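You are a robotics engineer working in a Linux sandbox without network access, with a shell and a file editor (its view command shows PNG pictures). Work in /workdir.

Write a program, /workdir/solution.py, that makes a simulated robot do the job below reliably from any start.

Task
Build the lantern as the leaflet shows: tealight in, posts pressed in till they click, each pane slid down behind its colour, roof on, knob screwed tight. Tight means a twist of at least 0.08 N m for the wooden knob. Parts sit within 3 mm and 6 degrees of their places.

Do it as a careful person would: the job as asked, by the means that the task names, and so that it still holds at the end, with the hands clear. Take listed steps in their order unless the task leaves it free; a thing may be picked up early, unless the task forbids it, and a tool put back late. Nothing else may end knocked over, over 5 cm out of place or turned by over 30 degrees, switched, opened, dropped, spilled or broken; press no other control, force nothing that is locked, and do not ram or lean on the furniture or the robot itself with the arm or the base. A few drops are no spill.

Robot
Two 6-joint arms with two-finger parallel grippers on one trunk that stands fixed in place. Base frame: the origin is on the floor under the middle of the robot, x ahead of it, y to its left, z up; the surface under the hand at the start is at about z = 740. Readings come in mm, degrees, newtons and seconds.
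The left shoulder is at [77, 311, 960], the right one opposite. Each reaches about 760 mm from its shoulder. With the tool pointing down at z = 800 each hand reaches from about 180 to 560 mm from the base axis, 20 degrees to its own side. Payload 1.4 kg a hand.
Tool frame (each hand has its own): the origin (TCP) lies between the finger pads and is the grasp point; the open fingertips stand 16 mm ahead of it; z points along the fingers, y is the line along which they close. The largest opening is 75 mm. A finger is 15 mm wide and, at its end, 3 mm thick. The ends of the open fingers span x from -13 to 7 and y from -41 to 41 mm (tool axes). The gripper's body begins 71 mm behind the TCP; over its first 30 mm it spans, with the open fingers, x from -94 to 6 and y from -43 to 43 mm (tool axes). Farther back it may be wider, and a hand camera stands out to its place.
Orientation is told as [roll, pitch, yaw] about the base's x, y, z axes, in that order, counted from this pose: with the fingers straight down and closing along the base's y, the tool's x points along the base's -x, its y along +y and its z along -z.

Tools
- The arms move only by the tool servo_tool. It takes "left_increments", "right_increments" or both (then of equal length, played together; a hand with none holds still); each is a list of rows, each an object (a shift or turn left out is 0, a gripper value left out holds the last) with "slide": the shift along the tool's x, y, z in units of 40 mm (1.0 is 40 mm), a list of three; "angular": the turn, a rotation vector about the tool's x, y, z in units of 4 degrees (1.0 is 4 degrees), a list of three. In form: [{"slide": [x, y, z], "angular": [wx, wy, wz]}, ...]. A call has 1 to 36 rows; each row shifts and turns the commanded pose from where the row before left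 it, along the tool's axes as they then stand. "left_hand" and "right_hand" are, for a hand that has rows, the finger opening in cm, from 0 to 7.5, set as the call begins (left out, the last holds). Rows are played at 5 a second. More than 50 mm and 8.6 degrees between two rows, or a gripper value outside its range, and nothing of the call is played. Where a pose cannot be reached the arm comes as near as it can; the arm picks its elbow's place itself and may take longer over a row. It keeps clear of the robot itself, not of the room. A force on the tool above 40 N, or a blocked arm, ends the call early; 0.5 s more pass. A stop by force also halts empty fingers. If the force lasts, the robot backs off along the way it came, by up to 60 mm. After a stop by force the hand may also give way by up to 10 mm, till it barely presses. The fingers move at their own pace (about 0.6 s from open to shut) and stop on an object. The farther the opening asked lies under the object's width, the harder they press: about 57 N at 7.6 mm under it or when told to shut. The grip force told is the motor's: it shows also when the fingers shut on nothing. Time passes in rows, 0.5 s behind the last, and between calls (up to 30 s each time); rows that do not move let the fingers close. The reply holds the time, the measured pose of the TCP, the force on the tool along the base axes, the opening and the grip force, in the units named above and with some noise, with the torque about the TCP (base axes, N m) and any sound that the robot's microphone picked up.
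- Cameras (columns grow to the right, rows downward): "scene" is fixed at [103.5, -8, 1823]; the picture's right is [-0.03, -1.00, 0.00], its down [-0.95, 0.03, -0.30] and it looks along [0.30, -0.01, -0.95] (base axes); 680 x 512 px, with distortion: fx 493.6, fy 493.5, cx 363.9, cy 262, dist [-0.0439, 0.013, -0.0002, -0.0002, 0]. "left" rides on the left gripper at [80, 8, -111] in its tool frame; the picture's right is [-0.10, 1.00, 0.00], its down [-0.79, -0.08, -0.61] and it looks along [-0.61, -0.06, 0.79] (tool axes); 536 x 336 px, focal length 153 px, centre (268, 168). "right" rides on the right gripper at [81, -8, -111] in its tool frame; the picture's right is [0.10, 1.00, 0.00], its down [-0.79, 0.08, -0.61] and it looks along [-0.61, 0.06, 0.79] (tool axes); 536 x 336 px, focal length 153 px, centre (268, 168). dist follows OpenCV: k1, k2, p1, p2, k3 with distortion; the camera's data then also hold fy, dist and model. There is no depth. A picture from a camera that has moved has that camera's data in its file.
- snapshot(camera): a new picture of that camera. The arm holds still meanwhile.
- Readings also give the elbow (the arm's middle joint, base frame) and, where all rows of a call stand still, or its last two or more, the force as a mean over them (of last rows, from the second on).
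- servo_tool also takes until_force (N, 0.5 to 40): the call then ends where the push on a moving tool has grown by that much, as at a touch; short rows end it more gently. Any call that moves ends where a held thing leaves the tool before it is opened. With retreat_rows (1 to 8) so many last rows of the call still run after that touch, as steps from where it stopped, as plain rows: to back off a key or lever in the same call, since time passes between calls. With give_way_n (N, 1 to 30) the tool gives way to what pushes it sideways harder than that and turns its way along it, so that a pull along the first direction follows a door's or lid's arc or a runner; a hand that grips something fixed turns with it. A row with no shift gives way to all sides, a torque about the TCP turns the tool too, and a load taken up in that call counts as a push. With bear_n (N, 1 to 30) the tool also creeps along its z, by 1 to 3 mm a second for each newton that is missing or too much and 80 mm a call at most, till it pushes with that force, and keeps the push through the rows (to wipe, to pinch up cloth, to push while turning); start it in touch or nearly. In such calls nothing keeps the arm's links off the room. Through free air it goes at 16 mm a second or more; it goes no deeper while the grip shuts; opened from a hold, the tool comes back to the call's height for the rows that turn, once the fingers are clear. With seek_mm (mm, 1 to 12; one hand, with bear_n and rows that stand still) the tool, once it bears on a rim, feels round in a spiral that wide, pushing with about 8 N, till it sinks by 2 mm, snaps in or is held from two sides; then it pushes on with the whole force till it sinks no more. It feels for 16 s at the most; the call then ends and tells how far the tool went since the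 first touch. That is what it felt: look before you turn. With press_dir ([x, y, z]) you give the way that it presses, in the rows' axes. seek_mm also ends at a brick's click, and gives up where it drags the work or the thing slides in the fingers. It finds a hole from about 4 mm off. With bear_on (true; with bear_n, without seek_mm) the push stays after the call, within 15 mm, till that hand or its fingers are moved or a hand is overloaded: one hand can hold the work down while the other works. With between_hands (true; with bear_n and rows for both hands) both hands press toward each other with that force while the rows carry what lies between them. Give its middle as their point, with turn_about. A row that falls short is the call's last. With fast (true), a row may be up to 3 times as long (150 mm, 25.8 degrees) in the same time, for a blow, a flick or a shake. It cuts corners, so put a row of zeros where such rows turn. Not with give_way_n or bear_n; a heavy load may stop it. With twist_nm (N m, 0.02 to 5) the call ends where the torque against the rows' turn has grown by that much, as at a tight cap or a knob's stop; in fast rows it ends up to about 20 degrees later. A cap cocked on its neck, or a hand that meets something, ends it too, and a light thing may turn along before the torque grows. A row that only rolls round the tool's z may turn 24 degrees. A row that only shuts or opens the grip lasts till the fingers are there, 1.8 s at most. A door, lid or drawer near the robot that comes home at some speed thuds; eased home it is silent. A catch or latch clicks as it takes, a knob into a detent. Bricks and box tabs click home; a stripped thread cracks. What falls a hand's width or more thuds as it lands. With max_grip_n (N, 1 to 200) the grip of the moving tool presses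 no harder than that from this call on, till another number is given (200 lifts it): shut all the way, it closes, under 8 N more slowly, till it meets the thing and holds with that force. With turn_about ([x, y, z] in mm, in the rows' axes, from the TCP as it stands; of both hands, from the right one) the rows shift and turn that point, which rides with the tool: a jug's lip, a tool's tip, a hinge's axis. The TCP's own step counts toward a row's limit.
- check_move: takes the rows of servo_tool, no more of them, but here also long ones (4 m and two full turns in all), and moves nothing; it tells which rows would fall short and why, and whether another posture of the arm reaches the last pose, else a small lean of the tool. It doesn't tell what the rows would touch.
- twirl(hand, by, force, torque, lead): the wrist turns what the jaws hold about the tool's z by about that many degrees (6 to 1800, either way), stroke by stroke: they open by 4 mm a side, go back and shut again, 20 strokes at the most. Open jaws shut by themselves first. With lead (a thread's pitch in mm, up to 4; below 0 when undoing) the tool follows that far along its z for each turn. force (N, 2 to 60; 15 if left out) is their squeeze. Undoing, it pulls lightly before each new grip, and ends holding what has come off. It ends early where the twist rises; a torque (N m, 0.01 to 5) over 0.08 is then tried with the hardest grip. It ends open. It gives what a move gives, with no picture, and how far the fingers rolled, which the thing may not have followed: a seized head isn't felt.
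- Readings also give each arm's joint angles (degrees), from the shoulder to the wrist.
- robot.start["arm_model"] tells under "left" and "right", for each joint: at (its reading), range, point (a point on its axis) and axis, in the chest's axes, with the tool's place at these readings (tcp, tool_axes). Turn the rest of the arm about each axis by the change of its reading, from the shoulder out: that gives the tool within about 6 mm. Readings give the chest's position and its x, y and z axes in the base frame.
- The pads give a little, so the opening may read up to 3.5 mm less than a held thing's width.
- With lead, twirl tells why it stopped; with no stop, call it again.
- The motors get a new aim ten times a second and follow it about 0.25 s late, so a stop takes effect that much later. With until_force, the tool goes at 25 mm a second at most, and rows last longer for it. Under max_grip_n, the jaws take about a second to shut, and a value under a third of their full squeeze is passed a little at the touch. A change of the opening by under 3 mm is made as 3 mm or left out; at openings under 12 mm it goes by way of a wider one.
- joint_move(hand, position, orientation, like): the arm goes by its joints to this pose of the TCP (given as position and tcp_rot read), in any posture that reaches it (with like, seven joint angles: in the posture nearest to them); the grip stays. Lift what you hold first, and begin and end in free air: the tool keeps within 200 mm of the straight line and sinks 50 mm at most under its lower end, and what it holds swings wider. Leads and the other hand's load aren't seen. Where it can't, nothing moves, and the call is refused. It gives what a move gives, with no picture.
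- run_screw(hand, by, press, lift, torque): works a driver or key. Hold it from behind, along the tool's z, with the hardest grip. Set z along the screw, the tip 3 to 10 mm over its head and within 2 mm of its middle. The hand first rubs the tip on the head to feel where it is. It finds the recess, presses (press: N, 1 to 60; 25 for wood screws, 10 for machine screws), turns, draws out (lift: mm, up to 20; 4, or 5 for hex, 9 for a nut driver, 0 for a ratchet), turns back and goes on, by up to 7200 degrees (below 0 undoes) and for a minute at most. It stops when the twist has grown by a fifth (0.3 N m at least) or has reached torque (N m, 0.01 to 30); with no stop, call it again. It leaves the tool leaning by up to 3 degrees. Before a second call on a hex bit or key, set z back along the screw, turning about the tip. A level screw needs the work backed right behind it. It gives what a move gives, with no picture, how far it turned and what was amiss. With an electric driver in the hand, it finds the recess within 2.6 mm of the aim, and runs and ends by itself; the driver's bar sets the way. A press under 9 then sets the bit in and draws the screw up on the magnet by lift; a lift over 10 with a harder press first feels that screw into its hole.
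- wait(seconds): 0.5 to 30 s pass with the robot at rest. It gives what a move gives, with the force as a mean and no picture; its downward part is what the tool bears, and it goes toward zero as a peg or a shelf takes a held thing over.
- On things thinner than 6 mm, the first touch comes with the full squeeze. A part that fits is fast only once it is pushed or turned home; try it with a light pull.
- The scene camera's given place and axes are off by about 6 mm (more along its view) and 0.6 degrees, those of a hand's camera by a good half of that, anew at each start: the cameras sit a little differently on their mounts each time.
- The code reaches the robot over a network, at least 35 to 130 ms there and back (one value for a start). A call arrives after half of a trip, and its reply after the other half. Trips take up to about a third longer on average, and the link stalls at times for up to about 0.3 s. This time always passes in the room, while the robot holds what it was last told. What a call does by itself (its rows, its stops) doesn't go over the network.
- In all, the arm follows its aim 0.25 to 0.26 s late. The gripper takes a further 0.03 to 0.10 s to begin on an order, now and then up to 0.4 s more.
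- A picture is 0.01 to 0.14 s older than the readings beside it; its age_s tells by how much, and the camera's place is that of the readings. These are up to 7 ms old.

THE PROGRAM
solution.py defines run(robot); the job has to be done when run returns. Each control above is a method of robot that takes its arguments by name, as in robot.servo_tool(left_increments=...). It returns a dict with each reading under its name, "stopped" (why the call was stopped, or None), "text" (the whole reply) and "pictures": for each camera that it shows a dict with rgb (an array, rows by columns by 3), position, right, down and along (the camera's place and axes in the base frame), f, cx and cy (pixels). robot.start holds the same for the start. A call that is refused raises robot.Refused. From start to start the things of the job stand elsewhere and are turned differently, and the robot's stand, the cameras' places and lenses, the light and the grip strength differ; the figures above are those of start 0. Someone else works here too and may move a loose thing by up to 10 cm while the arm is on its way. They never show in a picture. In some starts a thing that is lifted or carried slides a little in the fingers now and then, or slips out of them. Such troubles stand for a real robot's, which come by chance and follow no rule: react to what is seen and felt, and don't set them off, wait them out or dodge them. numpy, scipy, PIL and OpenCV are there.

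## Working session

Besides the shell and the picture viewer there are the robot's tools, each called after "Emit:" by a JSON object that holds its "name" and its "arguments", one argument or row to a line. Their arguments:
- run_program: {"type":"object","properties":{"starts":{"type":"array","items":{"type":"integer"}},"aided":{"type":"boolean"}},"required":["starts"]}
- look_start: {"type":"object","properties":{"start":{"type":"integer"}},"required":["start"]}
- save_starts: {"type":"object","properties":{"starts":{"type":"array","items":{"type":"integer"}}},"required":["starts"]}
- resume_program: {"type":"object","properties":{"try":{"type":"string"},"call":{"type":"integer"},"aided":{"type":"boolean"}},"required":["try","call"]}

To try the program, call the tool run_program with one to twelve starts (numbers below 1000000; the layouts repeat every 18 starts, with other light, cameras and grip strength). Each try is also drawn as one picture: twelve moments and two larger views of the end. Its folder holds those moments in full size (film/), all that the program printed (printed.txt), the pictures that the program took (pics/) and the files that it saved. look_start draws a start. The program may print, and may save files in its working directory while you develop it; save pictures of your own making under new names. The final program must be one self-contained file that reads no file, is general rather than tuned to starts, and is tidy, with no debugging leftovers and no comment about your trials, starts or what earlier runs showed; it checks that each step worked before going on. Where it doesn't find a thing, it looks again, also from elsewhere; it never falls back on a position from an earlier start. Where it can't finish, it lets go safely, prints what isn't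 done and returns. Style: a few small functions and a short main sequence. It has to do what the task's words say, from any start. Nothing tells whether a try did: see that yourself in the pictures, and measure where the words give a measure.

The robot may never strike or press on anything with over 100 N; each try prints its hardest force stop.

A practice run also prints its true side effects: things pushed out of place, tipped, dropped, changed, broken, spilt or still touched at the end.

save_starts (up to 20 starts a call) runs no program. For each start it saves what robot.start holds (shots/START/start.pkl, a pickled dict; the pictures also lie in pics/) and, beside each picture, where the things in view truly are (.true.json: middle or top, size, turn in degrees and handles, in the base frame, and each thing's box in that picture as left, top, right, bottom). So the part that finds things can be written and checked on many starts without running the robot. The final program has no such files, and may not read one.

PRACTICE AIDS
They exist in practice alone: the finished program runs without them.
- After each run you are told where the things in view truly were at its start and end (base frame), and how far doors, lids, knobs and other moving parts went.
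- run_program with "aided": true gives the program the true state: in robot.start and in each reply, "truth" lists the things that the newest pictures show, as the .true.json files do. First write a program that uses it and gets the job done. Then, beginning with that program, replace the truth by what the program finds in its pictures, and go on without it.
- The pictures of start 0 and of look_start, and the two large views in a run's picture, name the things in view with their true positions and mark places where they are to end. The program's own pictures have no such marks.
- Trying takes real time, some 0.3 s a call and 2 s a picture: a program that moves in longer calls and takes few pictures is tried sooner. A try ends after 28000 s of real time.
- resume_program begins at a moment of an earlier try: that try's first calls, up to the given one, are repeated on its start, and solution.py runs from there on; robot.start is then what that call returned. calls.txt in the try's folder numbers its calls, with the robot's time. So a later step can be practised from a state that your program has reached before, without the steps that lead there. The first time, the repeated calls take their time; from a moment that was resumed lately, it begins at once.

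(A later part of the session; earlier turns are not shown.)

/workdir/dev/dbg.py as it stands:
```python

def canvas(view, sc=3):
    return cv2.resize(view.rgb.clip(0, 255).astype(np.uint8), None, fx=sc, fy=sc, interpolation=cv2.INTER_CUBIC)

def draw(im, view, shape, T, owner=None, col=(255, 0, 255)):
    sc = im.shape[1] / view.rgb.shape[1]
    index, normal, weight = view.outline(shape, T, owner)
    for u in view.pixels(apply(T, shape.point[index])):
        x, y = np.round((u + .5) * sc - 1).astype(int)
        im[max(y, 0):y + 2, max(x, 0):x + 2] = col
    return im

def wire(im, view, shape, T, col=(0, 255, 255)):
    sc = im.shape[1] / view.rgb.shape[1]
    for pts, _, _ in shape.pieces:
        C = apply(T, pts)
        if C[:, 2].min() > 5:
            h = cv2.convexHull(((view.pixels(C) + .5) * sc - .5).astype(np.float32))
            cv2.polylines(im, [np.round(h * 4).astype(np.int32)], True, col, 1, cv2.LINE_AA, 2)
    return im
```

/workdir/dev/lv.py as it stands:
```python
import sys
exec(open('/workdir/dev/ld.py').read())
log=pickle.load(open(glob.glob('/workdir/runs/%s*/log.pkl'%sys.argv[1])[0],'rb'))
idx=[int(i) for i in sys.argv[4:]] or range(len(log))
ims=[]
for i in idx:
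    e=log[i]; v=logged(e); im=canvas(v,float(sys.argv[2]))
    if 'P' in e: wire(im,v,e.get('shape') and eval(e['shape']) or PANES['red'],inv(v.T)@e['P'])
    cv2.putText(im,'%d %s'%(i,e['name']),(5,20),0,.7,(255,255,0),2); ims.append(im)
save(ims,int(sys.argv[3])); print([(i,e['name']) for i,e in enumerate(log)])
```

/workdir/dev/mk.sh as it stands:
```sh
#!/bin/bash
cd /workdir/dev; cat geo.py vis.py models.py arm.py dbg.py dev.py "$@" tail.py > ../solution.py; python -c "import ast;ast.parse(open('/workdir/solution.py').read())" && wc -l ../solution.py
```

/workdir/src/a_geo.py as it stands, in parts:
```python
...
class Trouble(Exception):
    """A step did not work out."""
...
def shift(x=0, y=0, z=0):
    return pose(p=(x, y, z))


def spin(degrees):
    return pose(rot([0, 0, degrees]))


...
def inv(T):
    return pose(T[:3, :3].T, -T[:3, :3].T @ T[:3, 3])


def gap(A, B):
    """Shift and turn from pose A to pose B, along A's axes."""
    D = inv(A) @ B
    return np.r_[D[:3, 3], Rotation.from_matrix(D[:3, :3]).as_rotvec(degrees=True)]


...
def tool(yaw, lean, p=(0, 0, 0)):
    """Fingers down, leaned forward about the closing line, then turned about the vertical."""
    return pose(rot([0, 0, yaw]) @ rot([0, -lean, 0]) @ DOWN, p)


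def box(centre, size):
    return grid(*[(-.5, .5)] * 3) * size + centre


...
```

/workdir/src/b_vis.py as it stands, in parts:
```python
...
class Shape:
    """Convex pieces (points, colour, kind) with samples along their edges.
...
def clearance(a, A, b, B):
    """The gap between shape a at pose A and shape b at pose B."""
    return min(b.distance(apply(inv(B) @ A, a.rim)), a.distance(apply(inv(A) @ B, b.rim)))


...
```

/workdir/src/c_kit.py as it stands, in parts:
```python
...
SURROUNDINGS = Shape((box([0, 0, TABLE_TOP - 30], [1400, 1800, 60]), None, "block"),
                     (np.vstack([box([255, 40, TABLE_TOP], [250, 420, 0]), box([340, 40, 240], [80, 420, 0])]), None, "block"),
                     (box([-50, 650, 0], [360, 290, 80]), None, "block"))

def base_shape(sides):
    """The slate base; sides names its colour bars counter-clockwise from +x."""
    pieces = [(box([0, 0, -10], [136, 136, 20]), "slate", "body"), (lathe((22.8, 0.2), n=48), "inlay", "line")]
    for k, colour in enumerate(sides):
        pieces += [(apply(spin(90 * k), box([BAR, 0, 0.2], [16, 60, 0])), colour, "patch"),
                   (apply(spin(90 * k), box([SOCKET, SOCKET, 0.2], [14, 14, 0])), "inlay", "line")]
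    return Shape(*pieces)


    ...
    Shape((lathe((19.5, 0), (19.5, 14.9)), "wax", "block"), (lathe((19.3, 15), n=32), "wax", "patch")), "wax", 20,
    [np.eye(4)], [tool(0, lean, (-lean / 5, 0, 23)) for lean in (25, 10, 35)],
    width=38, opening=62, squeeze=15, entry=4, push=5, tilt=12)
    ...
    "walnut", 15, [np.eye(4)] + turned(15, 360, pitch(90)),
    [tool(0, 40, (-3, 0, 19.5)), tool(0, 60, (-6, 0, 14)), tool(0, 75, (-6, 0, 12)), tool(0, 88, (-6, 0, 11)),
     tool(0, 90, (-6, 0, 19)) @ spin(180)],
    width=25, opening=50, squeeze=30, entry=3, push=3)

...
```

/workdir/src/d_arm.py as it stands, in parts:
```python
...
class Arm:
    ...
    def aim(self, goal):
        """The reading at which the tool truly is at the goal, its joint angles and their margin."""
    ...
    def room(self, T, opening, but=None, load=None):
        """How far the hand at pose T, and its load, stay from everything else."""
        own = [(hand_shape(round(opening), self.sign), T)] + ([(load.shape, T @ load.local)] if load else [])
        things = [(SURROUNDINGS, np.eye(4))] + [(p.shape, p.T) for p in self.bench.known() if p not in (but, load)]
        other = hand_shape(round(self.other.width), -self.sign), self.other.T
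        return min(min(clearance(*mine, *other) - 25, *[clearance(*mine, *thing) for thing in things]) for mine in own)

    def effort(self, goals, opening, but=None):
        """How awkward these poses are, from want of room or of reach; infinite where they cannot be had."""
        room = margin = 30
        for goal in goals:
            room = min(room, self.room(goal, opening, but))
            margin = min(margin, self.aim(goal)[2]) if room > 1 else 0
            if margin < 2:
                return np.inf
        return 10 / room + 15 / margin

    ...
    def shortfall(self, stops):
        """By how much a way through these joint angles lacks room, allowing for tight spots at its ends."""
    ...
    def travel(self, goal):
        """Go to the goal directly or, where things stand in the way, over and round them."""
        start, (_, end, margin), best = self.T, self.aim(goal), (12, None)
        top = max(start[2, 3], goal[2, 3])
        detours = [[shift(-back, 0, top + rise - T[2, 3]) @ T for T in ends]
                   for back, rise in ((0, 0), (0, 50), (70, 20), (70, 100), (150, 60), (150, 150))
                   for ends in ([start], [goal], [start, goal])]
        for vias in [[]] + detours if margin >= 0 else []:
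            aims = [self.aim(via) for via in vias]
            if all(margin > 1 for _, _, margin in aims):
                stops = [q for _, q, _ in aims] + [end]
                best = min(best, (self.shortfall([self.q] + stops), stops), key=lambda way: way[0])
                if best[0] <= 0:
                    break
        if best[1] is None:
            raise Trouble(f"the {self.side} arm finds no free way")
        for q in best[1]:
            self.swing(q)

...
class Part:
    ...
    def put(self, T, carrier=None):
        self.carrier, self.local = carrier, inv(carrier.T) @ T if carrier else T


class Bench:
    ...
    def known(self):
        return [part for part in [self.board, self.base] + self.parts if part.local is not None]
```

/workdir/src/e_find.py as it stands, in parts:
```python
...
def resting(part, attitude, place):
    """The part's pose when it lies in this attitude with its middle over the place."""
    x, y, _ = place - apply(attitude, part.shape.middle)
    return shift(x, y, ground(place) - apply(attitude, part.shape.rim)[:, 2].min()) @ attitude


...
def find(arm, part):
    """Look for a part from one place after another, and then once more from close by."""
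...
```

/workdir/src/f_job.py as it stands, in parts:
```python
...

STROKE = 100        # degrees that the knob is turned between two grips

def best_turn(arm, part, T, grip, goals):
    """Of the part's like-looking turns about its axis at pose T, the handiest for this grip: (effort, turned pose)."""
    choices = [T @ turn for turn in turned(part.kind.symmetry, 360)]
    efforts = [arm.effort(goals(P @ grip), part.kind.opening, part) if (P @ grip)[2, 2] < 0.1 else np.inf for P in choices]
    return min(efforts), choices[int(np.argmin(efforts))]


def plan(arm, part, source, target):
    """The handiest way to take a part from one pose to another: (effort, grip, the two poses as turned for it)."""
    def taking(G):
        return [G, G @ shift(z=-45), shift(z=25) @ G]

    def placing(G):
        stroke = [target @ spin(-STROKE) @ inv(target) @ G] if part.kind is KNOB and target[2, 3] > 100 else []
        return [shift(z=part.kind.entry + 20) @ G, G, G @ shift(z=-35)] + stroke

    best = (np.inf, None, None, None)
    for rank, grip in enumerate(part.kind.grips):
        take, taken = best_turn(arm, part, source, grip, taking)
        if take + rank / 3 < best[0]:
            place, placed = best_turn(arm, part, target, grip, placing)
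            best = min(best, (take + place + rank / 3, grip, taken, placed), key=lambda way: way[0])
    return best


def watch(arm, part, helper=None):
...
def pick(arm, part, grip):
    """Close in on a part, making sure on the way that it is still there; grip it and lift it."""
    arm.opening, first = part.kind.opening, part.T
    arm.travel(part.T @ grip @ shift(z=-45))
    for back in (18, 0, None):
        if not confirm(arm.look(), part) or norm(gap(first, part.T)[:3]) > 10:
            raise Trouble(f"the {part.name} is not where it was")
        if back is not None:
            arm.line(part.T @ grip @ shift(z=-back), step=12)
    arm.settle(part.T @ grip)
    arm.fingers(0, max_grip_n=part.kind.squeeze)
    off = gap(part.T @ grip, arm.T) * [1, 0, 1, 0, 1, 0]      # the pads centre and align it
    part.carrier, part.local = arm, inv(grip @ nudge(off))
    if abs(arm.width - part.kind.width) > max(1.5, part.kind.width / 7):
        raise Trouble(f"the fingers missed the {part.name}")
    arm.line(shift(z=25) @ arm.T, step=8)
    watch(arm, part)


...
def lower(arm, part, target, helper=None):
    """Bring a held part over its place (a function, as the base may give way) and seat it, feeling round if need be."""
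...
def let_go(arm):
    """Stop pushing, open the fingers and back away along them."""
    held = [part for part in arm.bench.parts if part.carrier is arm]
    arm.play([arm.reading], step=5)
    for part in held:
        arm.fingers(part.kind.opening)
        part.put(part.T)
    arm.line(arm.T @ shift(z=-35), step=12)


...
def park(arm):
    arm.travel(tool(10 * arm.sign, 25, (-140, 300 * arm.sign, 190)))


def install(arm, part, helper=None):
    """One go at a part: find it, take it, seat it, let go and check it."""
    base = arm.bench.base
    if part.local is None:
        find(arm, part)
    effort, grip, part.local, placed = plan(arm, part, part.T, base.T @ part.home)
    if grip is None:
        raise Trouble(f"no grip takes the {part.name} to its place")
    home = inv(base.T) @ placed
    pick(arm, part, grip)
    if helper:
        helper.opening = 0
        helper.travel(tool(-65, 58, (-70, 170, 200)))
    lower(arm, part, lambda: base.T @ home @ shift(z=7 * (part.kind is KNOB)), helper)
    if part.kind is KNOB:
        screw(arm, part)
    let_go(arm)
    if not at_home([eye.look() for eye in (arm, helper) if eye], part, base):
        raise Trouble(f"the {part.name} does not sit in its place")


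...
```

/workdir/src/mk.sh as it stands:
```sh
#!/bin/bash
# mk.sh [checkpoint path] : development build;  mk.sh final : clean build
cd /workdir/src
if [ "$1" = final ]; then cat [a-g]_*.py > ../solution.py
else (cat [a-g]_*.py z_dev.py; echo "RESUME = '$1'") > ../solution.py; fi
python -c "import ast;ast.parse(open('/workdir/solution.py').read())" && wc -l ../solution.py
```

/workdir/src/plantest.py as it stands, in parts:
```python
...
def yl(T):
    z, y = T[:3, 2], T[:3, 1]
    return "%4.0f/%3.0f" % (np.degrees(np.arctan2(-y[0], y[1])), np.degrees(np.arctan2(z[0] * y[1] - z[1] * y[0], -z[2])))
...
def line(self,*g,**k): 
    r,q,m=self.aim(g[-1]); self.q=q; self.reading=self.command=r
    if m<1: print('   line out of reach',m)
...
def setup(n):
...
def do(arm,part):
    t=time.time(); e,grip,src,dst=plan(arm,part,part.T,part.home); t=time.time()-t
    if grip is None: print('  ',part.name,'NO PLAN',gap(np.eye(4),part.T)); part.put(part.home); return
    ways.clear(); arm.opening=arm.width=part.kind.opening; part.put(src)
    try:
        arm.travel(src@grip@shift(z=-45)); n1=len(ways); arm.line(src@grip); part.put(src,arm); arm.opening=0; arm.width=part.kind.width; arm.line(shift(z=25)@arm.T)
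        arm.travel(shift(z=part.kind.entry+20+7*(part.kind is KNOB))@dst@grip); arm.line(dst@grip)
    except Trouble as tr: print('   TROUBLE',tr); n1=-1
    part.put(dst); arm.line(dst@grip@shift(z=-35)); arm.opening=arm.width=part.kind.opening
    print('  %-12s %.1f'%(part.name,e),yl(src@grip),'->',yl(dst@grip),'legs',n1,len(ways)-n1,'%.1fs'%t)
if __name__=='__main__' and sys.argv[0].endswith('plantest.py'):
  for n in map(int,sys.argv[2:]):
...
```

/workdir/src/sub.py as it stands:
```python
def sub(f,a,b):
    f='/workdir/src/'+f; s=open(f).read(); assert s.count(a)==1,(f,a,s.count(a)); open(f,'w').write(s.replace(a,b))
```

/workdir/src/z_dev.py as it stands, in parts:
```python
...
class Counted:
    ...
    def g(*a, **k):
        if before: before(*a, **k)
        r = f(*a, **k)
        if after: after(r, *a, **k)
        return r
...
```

```bash
cd /workdir/src && python - <<'E'
exec(open('/workdir/src/sub.py').read())
sub('c_kit.py','[tool(0, lean, (-lean / 5, 0, 23)) for lean in (25, 10, 35)]','[tool(0, 25, (-5, 0, 23)), tool(0, 12, (-2, 0, 23)), tool(0, 35, (-7, 0, 22.4))]')
sub('c_kit.py','''    [tool(0, 40, (-3, 0, 19.5)), tool(0, 60, (-6, 0, 14)), tool(0, 75, (-6, 0, 12)), tool(0, 88, (-6, 0, 11)),
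     tool(0, 90, (-6, 0, 19)) @ spin(180)],
    width=25, opening=50,''','''    [tool(0, 40, (-3, 0, 19.5)), tool(0, 60, (-6, 0, 14)), tool(0, 75, (-6, 0, 12)), tool(0, 88, (-6, 0, 11)),
     tool(0, 90, (-6, 0, 19)) @ spin(180), tool(0, 88, (-12, 0, 13)), tool(0, 90, (-12, 0, 17)) @ spin(180)],
    width=25, opening=39,''')
sub('d_arm.py','''            margin = min(margin, self.aim(goal)[2]) if room > 1 else 0
            if margin < 2:
                return np.inf
        return 10 / room + 15 / margin''','''            margin = min(margin, self.aim(goal)[2]) if room > -1 else 0
            if margin < 2:
                return np.inf
        return 20 / (room + 2) + 15 / margin''')
sub('f_job.py','''        return [G, G @ shift(z=-45), shift(z=25) @ G]''','''        return [G, shift(z=LIFT) @ G]''')
sub('f_job.py','''        return [shift(z=part.kind.entry + 20) @ G, G, G @ shift(z=-35)] + stroke''','''        return [shift(z=max(part.kind.entry + 20, LIFT)) @ G, G] + stroke''')
sub('f_job.py','''STROKE = 100 ''','''LIFT = 36           # the fingers come and go straight up, by this much
STROKE = 100 ''')
sub('f_job.py','arm.travel(part.T @ grip @ shift(z=-45))','arm.travel(shift(z=LIFT) @ part.T @ grip)')
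sub('f_job.py','arm.line(part.T @ grip @ shift(z=-back), step=12)','arm.line(shift(z=back) @ part.T @ grip, step=12)')
sub('f_job.py','arm.line(shift(z=25) @ arm.T, step=8)','arm.line(shift(z=LIFT) @ arm.T, step=8)')
sub('f_job.py','arm.line(arm.T @ shift(z=-35), step=12)','arm.line(shift(z=LIFT) @ arm.T, step=12)')
sub('f_job.py','open the fingers and back away along them','open the fingers and lift them clear')
sub('f_job.py','''def install(arm, part, helper=None):''','''def shunt(arm, part, home):
    """No one grip takes the part home: lay it down on a free stretch of the board in a handier attitude."""
    ways = []
    for x, y in ((-55, 200), (-55, 330)):
        for attitude in part.kind.rests[::2]:
            T = resting(part, attitude, np.array([x, y * arm.sign, 0]))
            if all(clearance(part.shape, shift(z=15) @ T, p.shape, p.T) > 12 for p in arm.bench.known() if p is not part):
                way = plan(arm, part, part.T, T)
                ways += [(way[0] + plan(arm, part, T, home)[0], *way[1:])] if way[0] < np.inf else []
        effort, grip, taken, placed = min(ways, key=lambda way: way[0], default=[np.inf] * 4)
        if effort < np.inf:
            part.put(taken)
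            pick(arm, part, grip)
            lower(arm, part, lambda: placed)
            let_go(arm)
            return find(arm, part)
    raise Trouble(f"no grip takes the {part.name} to its place")


def install(arm, part, helper=None):''')
sub('f_job.py','''    effort, grip, part.local, placed = plan(arm, part, part.T, base.T @ part.home)
    if grip is None:
        raise Trouble(f"no grip takes the {part.name} to its place")
    home = inv(base.T) @ placed
''','''    effort, grip, taken, placed = plan(arm, part, part.T, base.T @ part.home)
    if grip is None:
        shunt(arm, part, base.T @ part.home)
        return install(arm, part, helper)
    part.put(taken)
    home = inv(base.T) @ placed
''')
sub('plantest.py','''    if grip is None: print('  ',part.name,'NO PLAN',gap(np.eye(4),part.T)); part.put(part.home); return''','''    if grip is None:
        print('  ',part.name,'NO PLAN',gap(np.eye(4),part.T)); t=time.time()
        global pick,lower,let_go,find
        pick=lambda a,p,g:(print('     shunt',yl(p.T@g),g[:3,3],end=''),setattr(p,'g',g)); lower=lambda a,p,f:(p.put(f()),print(' ->',yl(p.T@p.g),p.T[:3,3])); let_go=find=lambda *a:0
        try: shunt(arm,part,part.home); print('     %.0fs'%(time.time()-t)); return do(arm,part)
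        except Trouble as e: print(e); part.put(part.home); return''')
sub('plantest.py','arm.travel(src@grip@shift(z=-45))','arm.travel(shift(z=LIFT)@src@grip)')
sub('plantest.py','arm.line(shift(z=25)@arm.T)','arm.line(shift(z=LIFT)@arm.T)')
sub('plantest.py','arm.line(dst@grip@shift(z=-35))','arm.line(shift(z=LIFT)@dst@grip)')
E
python plantest.py full 2 0 7 9 | grep -v post; python plantest.py part 1 3 4 5 6 10 11 12 14 15 16 17 | grep -v roof
```

```text
layout 2
  tealight     7.6   -0/ 25 ->   -0/ 25 legs 2 3 1.0s
  red pane     3.9   90/ 42 ->   90/ 42 legs 1 2 0.1s
  blue pane    4.6   90/ 35 ->   -0/ 35 legs 2 3 0.1s
  yellow pane  4.8   90/ 57 ->   90/ 57 legs 3 2 0.1s
   TROUBLE the right arm finds no free way
  green pane   6.1   90/ 42 ->   -0/ 42 legs -1 3 0.1s
  roof         2.5   29/ 50 ->   -0/ 50 legs 2 2 0.3s
  knob         6.8  -30/ 40 ->   15/ 40 legs 2 2 0.8s
layout 0
  tealight     7.6   -0/ 25 ->   -0/ 25 legs 1 3 0.9s
  red pane     3.9   90/ 42 ->   90/ 42 legs 1 3 0.1s
  yellow pane  3.7   90/ 42 ->   90/ 42 legs 2 2 0.1s
   TROUBLE the right arm finds no free way
  green pane   4.0   90/ 42 ->   -0/ 42 legs -1 4 0.1s
  blue pane    3.6   90/ 42 ->   -0/ 42 legs 3 3 0.1s
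  roof         2.5  -82/ 50 ->   -0/ 50 legs 1 3 0.2s
  knob         6.8  -30/ 40 ->   15/ 40 legs 2 2 0.6s
layout 7
  tealight     7.6   20/ 25 ->   -0/ 25 legs 2 3 0.8s
  red pane     4.5   90/ 35 ->   90/ 35 legs 1 2 0.1s
  yellow pane  4.4   90/ 50 ->   90/ 50 legs 2 2 0.1s
  blue pane    4.9   90/ 35 ->   -0/ 35 legs 2 2 0.1s
  green pane   9.7  -90/ 35 ->   -0/ 35 legs 2 2 0.1s
  roof         2.5    4/ 50 ->   -0/ 50 legs 1 2 0.2s
  knob         7.9   23/ -2 ->   15/ 88 legs 2 3 0.8s
layout 9
  tealight     7.6   60/ 25 ->   -0/ 25 legs 2 3 0.7s
  blue pane    4.3   90/ 35 ->   -0/ 35 legs 1 3 0.1s
  green pane   4.3  -90/ 42 ->   -0/ 42 legs 3 2 0.1s
  red pane     4.6   90/ 35 ->   90/ 35 legs 3 2 0.1s
  yellow pane  3.7   90/ 42 ->   90/ 42 legs 2 2 0.2s
  roof         2.5   53/ 50 ->   -0/ 50 legs 2 2 0.3s
  knob         7.4  -19/ -2 ->   15/ 88 legs 2 3 1.2s
layout 1
  tealight     7.6   -0/ 25 ->   -0/ 25 legs 1 3 0.9s
  knob         6.9   90/ -2 ->   15/ 88 legs 2 3 1.3s
layout 3
  tealight     7.6   -0/ 25 ->   -0/ 25 legs 1 3 0.9s
  knob         6.9  -53/ -2 ->   15/ 88 legs 2 2 1.6s
layout 4
  tealight     7.6   20/ 25 ->   -0/ 25 legs 2 3 0.8s
   knob NO PLAN [  24.5  426.9  -16.  -119.8   14.7  119.8]
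     shunt  -14/  0 [-12.   0.  17.] -> -105/ -0 [-59.3 183.8  -7. ]
     16s
  knob         6.9   75/ -2 ->   15/ 88 legs 3 3 1.8s
layout 5
  tealight     7.1  -62/  4 ->   -0/ 25 legs 1 3 0.9s
   knob NO PLAN [  23.6  324.4   -7.  -114.6   23.3  114.6]
     shunt  -23/  0 [-12.   0.  17.] -> -105/ -0 [-59.3 183.8  -7. ]
     15s
  knob         7.1   75/ -2 ->   15/ 88 legs 3 3 1.6s
layout 6
  tealight     7.6   -0/ 25 ->   -0/ 25 legs 1 3 0.7s
   knob NO PLAN [  18.1  379.5   -7.  -117.    19.6  117. ]
     shunt  -19/  0 [-12.   0.  17.] -> -105/ -0 [-59.3 183.8  -7. ]
     17s
  knob         6.9   75/ -2 ->   15/ 88 legs 3 3 1.6s
layout 10
  tealight     7.6  -60/ 25 ->   -0/ 25 legs 1 3 0.8s
  knob         8.0   98/ -4 ->   15/ 88 legs 2 3 1.0s
layout 11
  tealight     7.6   -0/ 25 ->   -0/ 25 legs 1 3 0.9s
  knob         7.5  116/ -2 ->   15/ 88 legs 2 3 1.7s
layout 12
  tealight     7.6   -0/ 25 ->   -0/ 25 legs 1 3 0.9s
  knob         7.0   45/ -2 ->   15/ 88 legs 2 3 0.8s
layout 14
  tealight     7.6   -0/ 25 ->   -0/ 25 legs 1 3 0.8s
  knob         6.9  -66/ -2 ->   15/ 88 legs 2 3 1.6s
layout 15
  tealight     7.6   -0/ 25 ->   -0/ 25 legs 1 3 0.9s
   knob NO PLAN [  34.   427.9  -16.   125.8    3.3 -125.8]
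     shunt    3/  0 [-12.   0.  17.] -> -105/ -0 [-59.3 183.8  -7. ]
     17s
  knob         6.9   75/ -2 ->   15/ 88 legs 3 3 1.9s
layout 16
  tealight     7.6   -0/ 25 ->   -0/ 25 legs 1 3 0.9s
  knob         6.8  -30/ 40 ->   15/ 40 legs 2 2 0.8s
layout 17
  tealight     7.1  -62/  7 ->   -0/ 25 legs 1 3 0.9s
  knob         10.0   33/ -2 ->   15/ 88 legs 3 3 0.5s
```

```bash
cd /workdir/src && cat > /workdir/tmp/t2.py <<'E'
exec(open('/workdir/src/plantest.py').read())
for n in (2,0):
  b=setup(n); L,R=b.left,b.right; park(L); park(R)
  L.opening=L.width=0; L.travel(tool(-65, 58, (-70, 170, 200)))
  for p in b.parts[:5]+[b.parts[5],b.parts[7]]+([b.parts[8]] if n==2 else []): p.put(p.home)
  g=b.parts[6]; e,grip,src,dst=plan(R,g,g.T,g.home); R.line(src@grip); g.put(src,R); R.opening=0; R.width=2; R.line(shift(z=LIFT)@R.T)
  goal=shift(z=120)@dst@grip; start=R.T; top=goal[2,3]; end=R.aim(goal)[1]; print(R.room(goal,2,load=g), R.shortfall([R.q,end]))
  for back, rise in ((0, 0), (0, 50), (70, 20), (70, 100), (150, 60), (150, 150)):
    for ends in ([start], [goal], [start, goal]):
      aims=[R.aim(shift(-back, 0, top + rise - T[2, 3]) @ T) for T in ends]
      print(back,rise,len(ends),np.array([a[2] for a in aims]), '%.1f'%R.shortfall([R.q]+[a[1] for a in aims]+[end]))
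E
python /workdir/tmp/t2.py
```

```text
21.00000000000003 26.349984429932945
0 0 1 [-92.3] 19.4
0 0 1 [31.1] 26.3
0 0 2 [-92.3  31.1] 19.4
0 50 1 [-110.7] 19.9
0 50 1 [-20.] 17.2
0 50 2 [-110.7  -20. ] 5.5
70 20 1 [-48.2] 15.6
70 20 1 [33.] 20.9
70 20 2 [-48.2  33. ] 7.0
70 100 1 [-173.9] -1.1
70 100 1 [-5.2] 5.5
70 100 2 [-173.9   -5.2] 5.5
150 60 1 [-50.9] 6.0
150 60 1 [21.9] 13.7
150 60 2 [-50.9  21.9] 13.7
150 150 1 [-266.7] -2.0
150 150 1 [-52.9] 17.8
150 150 2 [-266.7  -52.9] 17.8
21.00000000000003 27.491908843182593
0 0 1 [-41.1] 20.4
0 0 1 [37.3] 27.5
0 0 2 [-41.1  37.3] 20.4
0 50 1 [-159.1] 0.7
0 50 1 [23.6] 20.0
0 50 2 [-159.1   23.6] -2.0
70 20 1 [-5.7] 15.4
70 20 1 [33.] 19.2
70 20 2 [-5.7 33. ] 6.9
70 100 1 [-221.7] -2.0
70 100 1 [10.3] 13.6
70 100 2 [-221.7   10.3] 5.5
150 60 1 [-39.5] 6.9
150 60 1 [18.5] 14.7
150 60 2 [-39.5  18.5] 14.7
150 150 1 [-321.7] -2.0
150 150 1 [-92.7] 20.4
150 150 2 [-321.7  -92.7] 20.4
```

```bash
cd /workdir/src && python - <<'E'
exec(open('/workdir/src/sub.py').read())
sub('d_arm.py','return 20 / (room + 2) + 15 / margin','return 6 * np.exp(-room / 2.5) + 15 / margin')
sub('d_arm.py','''            aims = [self.aim(via) for via in vias]
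            if all(margin > 1 for _, _, margin in aims):
                stops = [q for _, q, _ in aims] + [end]
                best = min(best, (self.shortfall([self.q] + stops), stops), key=lambda way: way[0])
                if best[0] <= 0:
                    break
''','''            stops = [np.clip(self.aim(via)[1], *(self.kin.range + [6, -6]).T) for via in vias] + [end]
            best = min(best, (self.shortfall([self.q] + stops), stops), key=lambda way: way[0])
            if best[0] <= 0:
                break
''')
sub('d_arm.py','''for back, rise in ((0, 0), (0, 50), (70, 20), (70, 100), (150, 60), (150, 150))''','''for back, rise in ((0, 0), (0, 50), (70, 20), (50, 100), (130, 60), (110, 160))''')
sub('d_arm.py','''        things = [(SURROUNDINGS, np.eye(4))] + [(p.shape, p.T) for p in self.bench.known() if p not in (but, load)]
''','''        things = [(SURROUNDINGS, np.eye(4)), (TRUNK, inv(self.bench.frame))]
        things += [(p.shape, p.T) for p in self.bench.known() if p not in (but, load)]
''')
sub('c_kit.py','''

def base_shape(sides):''','''TRUNK = Shape((box([0, 0, 1000], [220, 800, 800]), None, "block"))     # in the robot's frame


def base_shape(sides):''')
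sub('f_job.py','''    for rank, grip in enumerate(part.kind.grips):
        take, taken = best_turn(arm, part, source, grip, taking)
        if take + rank / 3 < best[0]:
            place, placed = best_turn(arm, part, target, grip, placing)
            best = min(best, (take + place + rank / 3, grip, taken, placed), key=lambda way: way[0])
    return best''','''    for rank, grip in enumerate(part.kind.grips):
        take, taken = best_turn(arm, part, source, grip, taking)
        if take + rank / 3 < best[0]:
            place, placed = best_turn(arm, part, target, grip, placing)
            best = min(best, (take + place + rank / 3, grip, taken, placed), key=lambda way: way[0])
        if best[0] - rank / 3 < 4.5:
            break
    return best''')
E
python plantest.py full 2 0 7 9 | grep -v post; python plantest.py part 4 5 11 15 17 | grep -v roof
```

```text
layout 2
  tealight     3.4   -0/ 25 ->   -0/ 25 legs 2 3 0.3s
  red pane     2.1   90/ 50 ->   90/ 50 legs 1 2 0.0s
  blue pane    2.5   90/ 42 ->   -0/ 42 legs 2 3 0.0s
  yellow pane  2.7   90/ 50 ->   90/ 50 legs 3 2 0.0s
  green pane   4.0   90/ 42 ->   -0/ 42 legs 2 2 0.1s
  roof         1.0   29/ 50 ->   -0/ 50 legs 2 2 0.1s
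  knob         2.7  -30/ 40 ->   15/ 40 legs 2 2 0.4s
layout 0
  tealight     3.4   -0/ 25 ->   -0/ 25 legs 1 3 0.3s
  green pane   2.1   90/ 50 ->   -0/ 50 legs 1 3 0.0s
  blue pane    1.5   90/ 50 ->   -0/ 50 legs 3 3 0.0s
  red pane     2.3   90/ 50 ->   90/ 50 legs 3 2 0.0s
  yellow pane  1.5   90/ 50 ->   90/ 50 legs 2 2 0.0s
  roof         1.0  -82/ 50 ->   -0/ 50 legs 1 3 0.1s
  knob         2.7  -30/ 40 ->   15/ 40 legs 2 2 0.4s
layout 7
  tealight     3.4   20/ 25 ->   -0/ 25 legs 2 3 0.3s
  red pane     2.4   90/ 42 ->   90/ 42 legs 1 2 0.1s
  yellow pane  1.8   90/ 50 ->   90/ 50 legs 2 2 0.0s
  blue pane    2.8   90/ 42 ->   -0/ 42 legs 2 3 0.0s
  green pane   7.9  -90/ 35 ->   -0/ 35 legs 3 2 0.1s
  roof         1.0    4/ 50 ->   -0/ 50 legs 1 2 0.1s
  knob         4.7   23/ -2 ->   15/ 88 legs 2 3 0.4s
layout 9
  tealight     3.4   60/ 25 ->   -0/ 25 legs 2 3 0.2s
  blue pane    2.4   90/ 42 ->   -0/ 42 legs 1 2 0.1s
  yellow pane  2.4   90/ 42 ->   90/ 42 legs 3 2 0.0s
  green pane   3.0  -90/ 50 ->   -0/ 50 legs 3 2 0.0s
  red pane     3.1  -90/ 50 ->   90/ 50 legs 3 3 0.0s
  roof         1.0   53/ 50 ->   -0/ 50 legs 2 2 0.1s
  knob         5.0  -19/ -2 ->   15/ 88 legs 2 3 0.7s
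layout 4
  tealight     3.4   20/ 25 ->   -0/ 25 legs 2 3 0.3s
   knob NO PLAN [  24.5  426.9  -16.  -119.8   14.7  119.8]
     shunt  -14/  0 [-6.  0. 19.] -> -105/ -0 [-59.3 183.8  -7. ]
     8s
  knob         3.8   75/-30 ->   15/ 60 legs 3 3 0.4s
layout 5
  tealight     3.2  -62/  4 ->   -0/ 25 legs 1 3 0.3s
   knob NO PLAN [  23.6  324.4   -7.  -114.6   23.3  114.6]
     shunt  -23/  0 [-6.  0. 19.] -> -105/ -0 [-59.3 183.8  -7. ]
     8s
  knob         3.8   75/-30 ->   -0/ 60 legs 3 3 0.3s
layout 11
  tealight     3.4   -0/ 25 ->   -0/ 25 legs 1 3 0.3s
  knob         4.0  116/-30 ->   30/ 60 legs 2 3 0.3s
layout 15
  tealight     3.4   -0/ 25 ->   -0/ 25 legs 1 3 0.3s
   knob NO PLAN [  34.   427.9  -16.   125.8    3.3 -125.8]
     shunt    3/  0 [-6.  0. 19.] -> -105/ -0 [-59.3 183.8  -7. ]
     8s
  knob         3.8   75/-30 ->   15/ 60 legs 3 3 0.4s
layout 17
  tealight     3.2  -62/  7 ->   -0/ 25 legs 1 3 0.3s
  knob         5.9   33/ -2 ->   15/ 88 legs 3 3 0.5s
```

```bash
cd /workdir/src && ./mk.sh
```

```text
1175 ../solution.py
```

Emit:
{"name": "run_program", "arguments": {
  "starts": [2],
  "aided": true
}}

```text
start 2: the program ran to its end; ended at 214 s after 198 calls; force stops 0; side effects: none; picture: runs/019_start2/film.png
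truly, at the start (base frame, mm): beeswax tealight middle [510.0, -380.0, 756.0], turned -113.0 degrees; red glass pane middle [442.0, -265.0, 798.0], turned -90.0 degrees; blue glass pane middle [542.0, -150.0, 798.0], turned -90.0 degrees; yellow glass pane middle [442.0, -155.0, 798.0], turned -90.0 degrees; green glass pane middle [542.0, -260.0, 798.0], turned -90.0 degrees; lantern roof middle [434.0, 234.0, 777.0], turned -61.0 degrees; grooved lantern post middle [553.0, 325.0, 807.0], turned -90.0 degrees; grooved lantern post middle [553.0, 265.0, 807.0], turned -90.0 degrees; grooved lantern post middle [553.0, 205.0, 807.0], turned -90.0 degrees; grooved lantern post middle [553.0, 145.0, 807.0], turned -90.0 degrees; wooden knob middle [505.0, 380.0, 766.0], turned -90.0 degrees; purple moon cloth middle [418.0, 605.0, 763.0], its own corners [[350.0, 643.0, 740.0], [337.0, 532.0, 741.0], [557.0, 514.0, 740.0], [476.0, 714.0, 740.0]], 38% lying open; slate lantern base middle [485.0, 10.0, 759.0], turned -90.0 degrees; lantern board middle [485.0, 10.0, 752.0], turned -90.0 degrees
truly, at the end (base frame, mm): beeswax tealight middle [485.0, 9.0, 771.0], turned -54.0 degrees; red glass pane middle [443.0, -265.0, 798.0], turned -90.0 degrees; blue glass pane middle [543.0, -150.0, 798.0], turned -90.0 degrees; yellow glass pane middle [443.0, -155.0, 798.0], turned -90.0 degrees; green glass pane middle [543.0, -260.0, 798.0], turned -90.0 degrees; lantern roof middle [434.0, 234.0, 777.0], turned -61.0 degrees; grooved lantern post middle [553.0, 325.0, 807.0], turned -90.0 degrees; grooved lantern post middle [442.0, -35.0, 814.0], turned -90.0 degrees; grooved lantern post middle [529.0, 54.0, 814.0], turned -90.0 degrees; grooved lantern post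 middle [530.0, -34.0, 814.0], turned -90.0 degrees; wooden knob middle [505.0, 380.0, 766.0], turned -90.0 degrees; slate lantern base middle [486.0, 10.0, 759.0], turned -90.0 degrees; lantern board middle [485.0, 10.0, 752.0], turned -90.0 degrees; lantern leaflet middle [724.0, 57.0, 873.0], turned -92.0 degrees
wing l [-78.8 -51.9 125.9] yaw -0 lean 25 lag [-2.5 -1.7 -2.1]
[189 201s]     look l 44 0.71 jump [ 0.4 -0.1  0.3 -0.1  0.1  0.1] base [-0.   0.   0.2]
[189 201s]    spot post 44 True [  48.6  -41.1    6.9  126.4    1.9 -126.6] [54.1 58.6 51.8 52.7 37.3 30.5]
[190 203s]     swing l [-15.9 -48.3  70.9] yaw 0 lean 25 lag [-2.7 -1.  -1.1]
[191 203s]     look l 45 0.68 jump [-0.6  0.7 -0.8 -0.1  0.   0. ] base [ 0.2 -0.1  0.3]
[191 203s]    spot post 45 True [ 11.2 187.  -13.1 -88.7  56.5  86.6] [60.7 45.7 46.8 61.7 35.6 62.2]
[191 203s]   plan post inf  cpu 17
[191 203s]   plan post inf  cpu 17
[191 203s]   plan post inf  cpu 17
[191 203s]   plan post inf  cpu 17
[191 203s]   plan post inf  cpu 17
[191 203s]   plan post inf  cpu 17
[191 203s]   plan post inf  cpu 17
[191 203s]   plan post inf  cpu 17
[191 203s]   plan post inf  cpu 17
[191 203s]   plan post inf  cpu 17
[191 203s]   plan post inf  cpu 17
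[191 203s]   plan post inf  cpu 17
[191 203s]   plan post inf  cpu 17
[191 203s]   plan post inf  cpu 17
[191 203s]   plan post inf  cpu 17
[191 203s]   plan post inf  cpu 17
[191 203s]   plan post inf  cpu 17
[191 203s]   plan post inf  cpu 17
[191 203s]   plan post inf  cpu 17
[191 203s]   plan post inf  cpu 17
[191 203s]   plan post inf  cpu 17
[191 203s]   plan post inf  cpu 17
[191 203s]   plan post inf  cpu 17
[191 203s]   plan post inf  cpu 17
[191 203s]   plan post inf  cpu 17
no grip takes the post to its place; trying again
[194 208s]     swing l [-49.7 224.5 118.1] yaw 1 lean 10 lag [-3.9 -1.9  0.3]
[195 208s]     look l 46 0.68 jump [-0.3  0.9  0.7 -0.1  0.  -0.2] base [-0.  -0.5  0.2]
[195 208s]    spot post 46 True [ 38.2  48.    7.7  37.7  84.1 -37.9] [40.5 60.5 57.5 36.  56.7 43.8]
[196 212s]     swing l [  6.9  26.5 216.1] yaw -59 lean 25 lag [ 0.3  1.5 -1.4]
[197 214s]     swing l [57.1 22.4 75.3] yaw -59 lean 25 lag [ 0.5 -2.5  2.5]
[198 214s]     look l 47 0.70 jump [-0.6  0.4  0.1 -0.2  0.4  0.2] base [ 0.1 -0.4  0.2]
[198 214s]    spot post 47 True [ -72.2 -176.8  -12.1   81.1   61.7  -80.3] [37.9 62.2 56.8 38.  58.9 54.2]
Traceback (most recent call last):
  File "solution.py", line 1169, in run
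    _run(robot)
    ~~~~^^^^^^^
  File "solution.py", line 1058, in run
    insist(left, post)
    ~~~~~~^^^^^^^^^^^^
  File "solution.py", line 1097, in g
    r = f(*a, **k)
  File "solution.py", line 1046, in insist
    raise Trouble(f"the {part.name} could not be fitted")
<run_path>.Trouble: the post could not be fitted

[198 214s] END cpu 20
```

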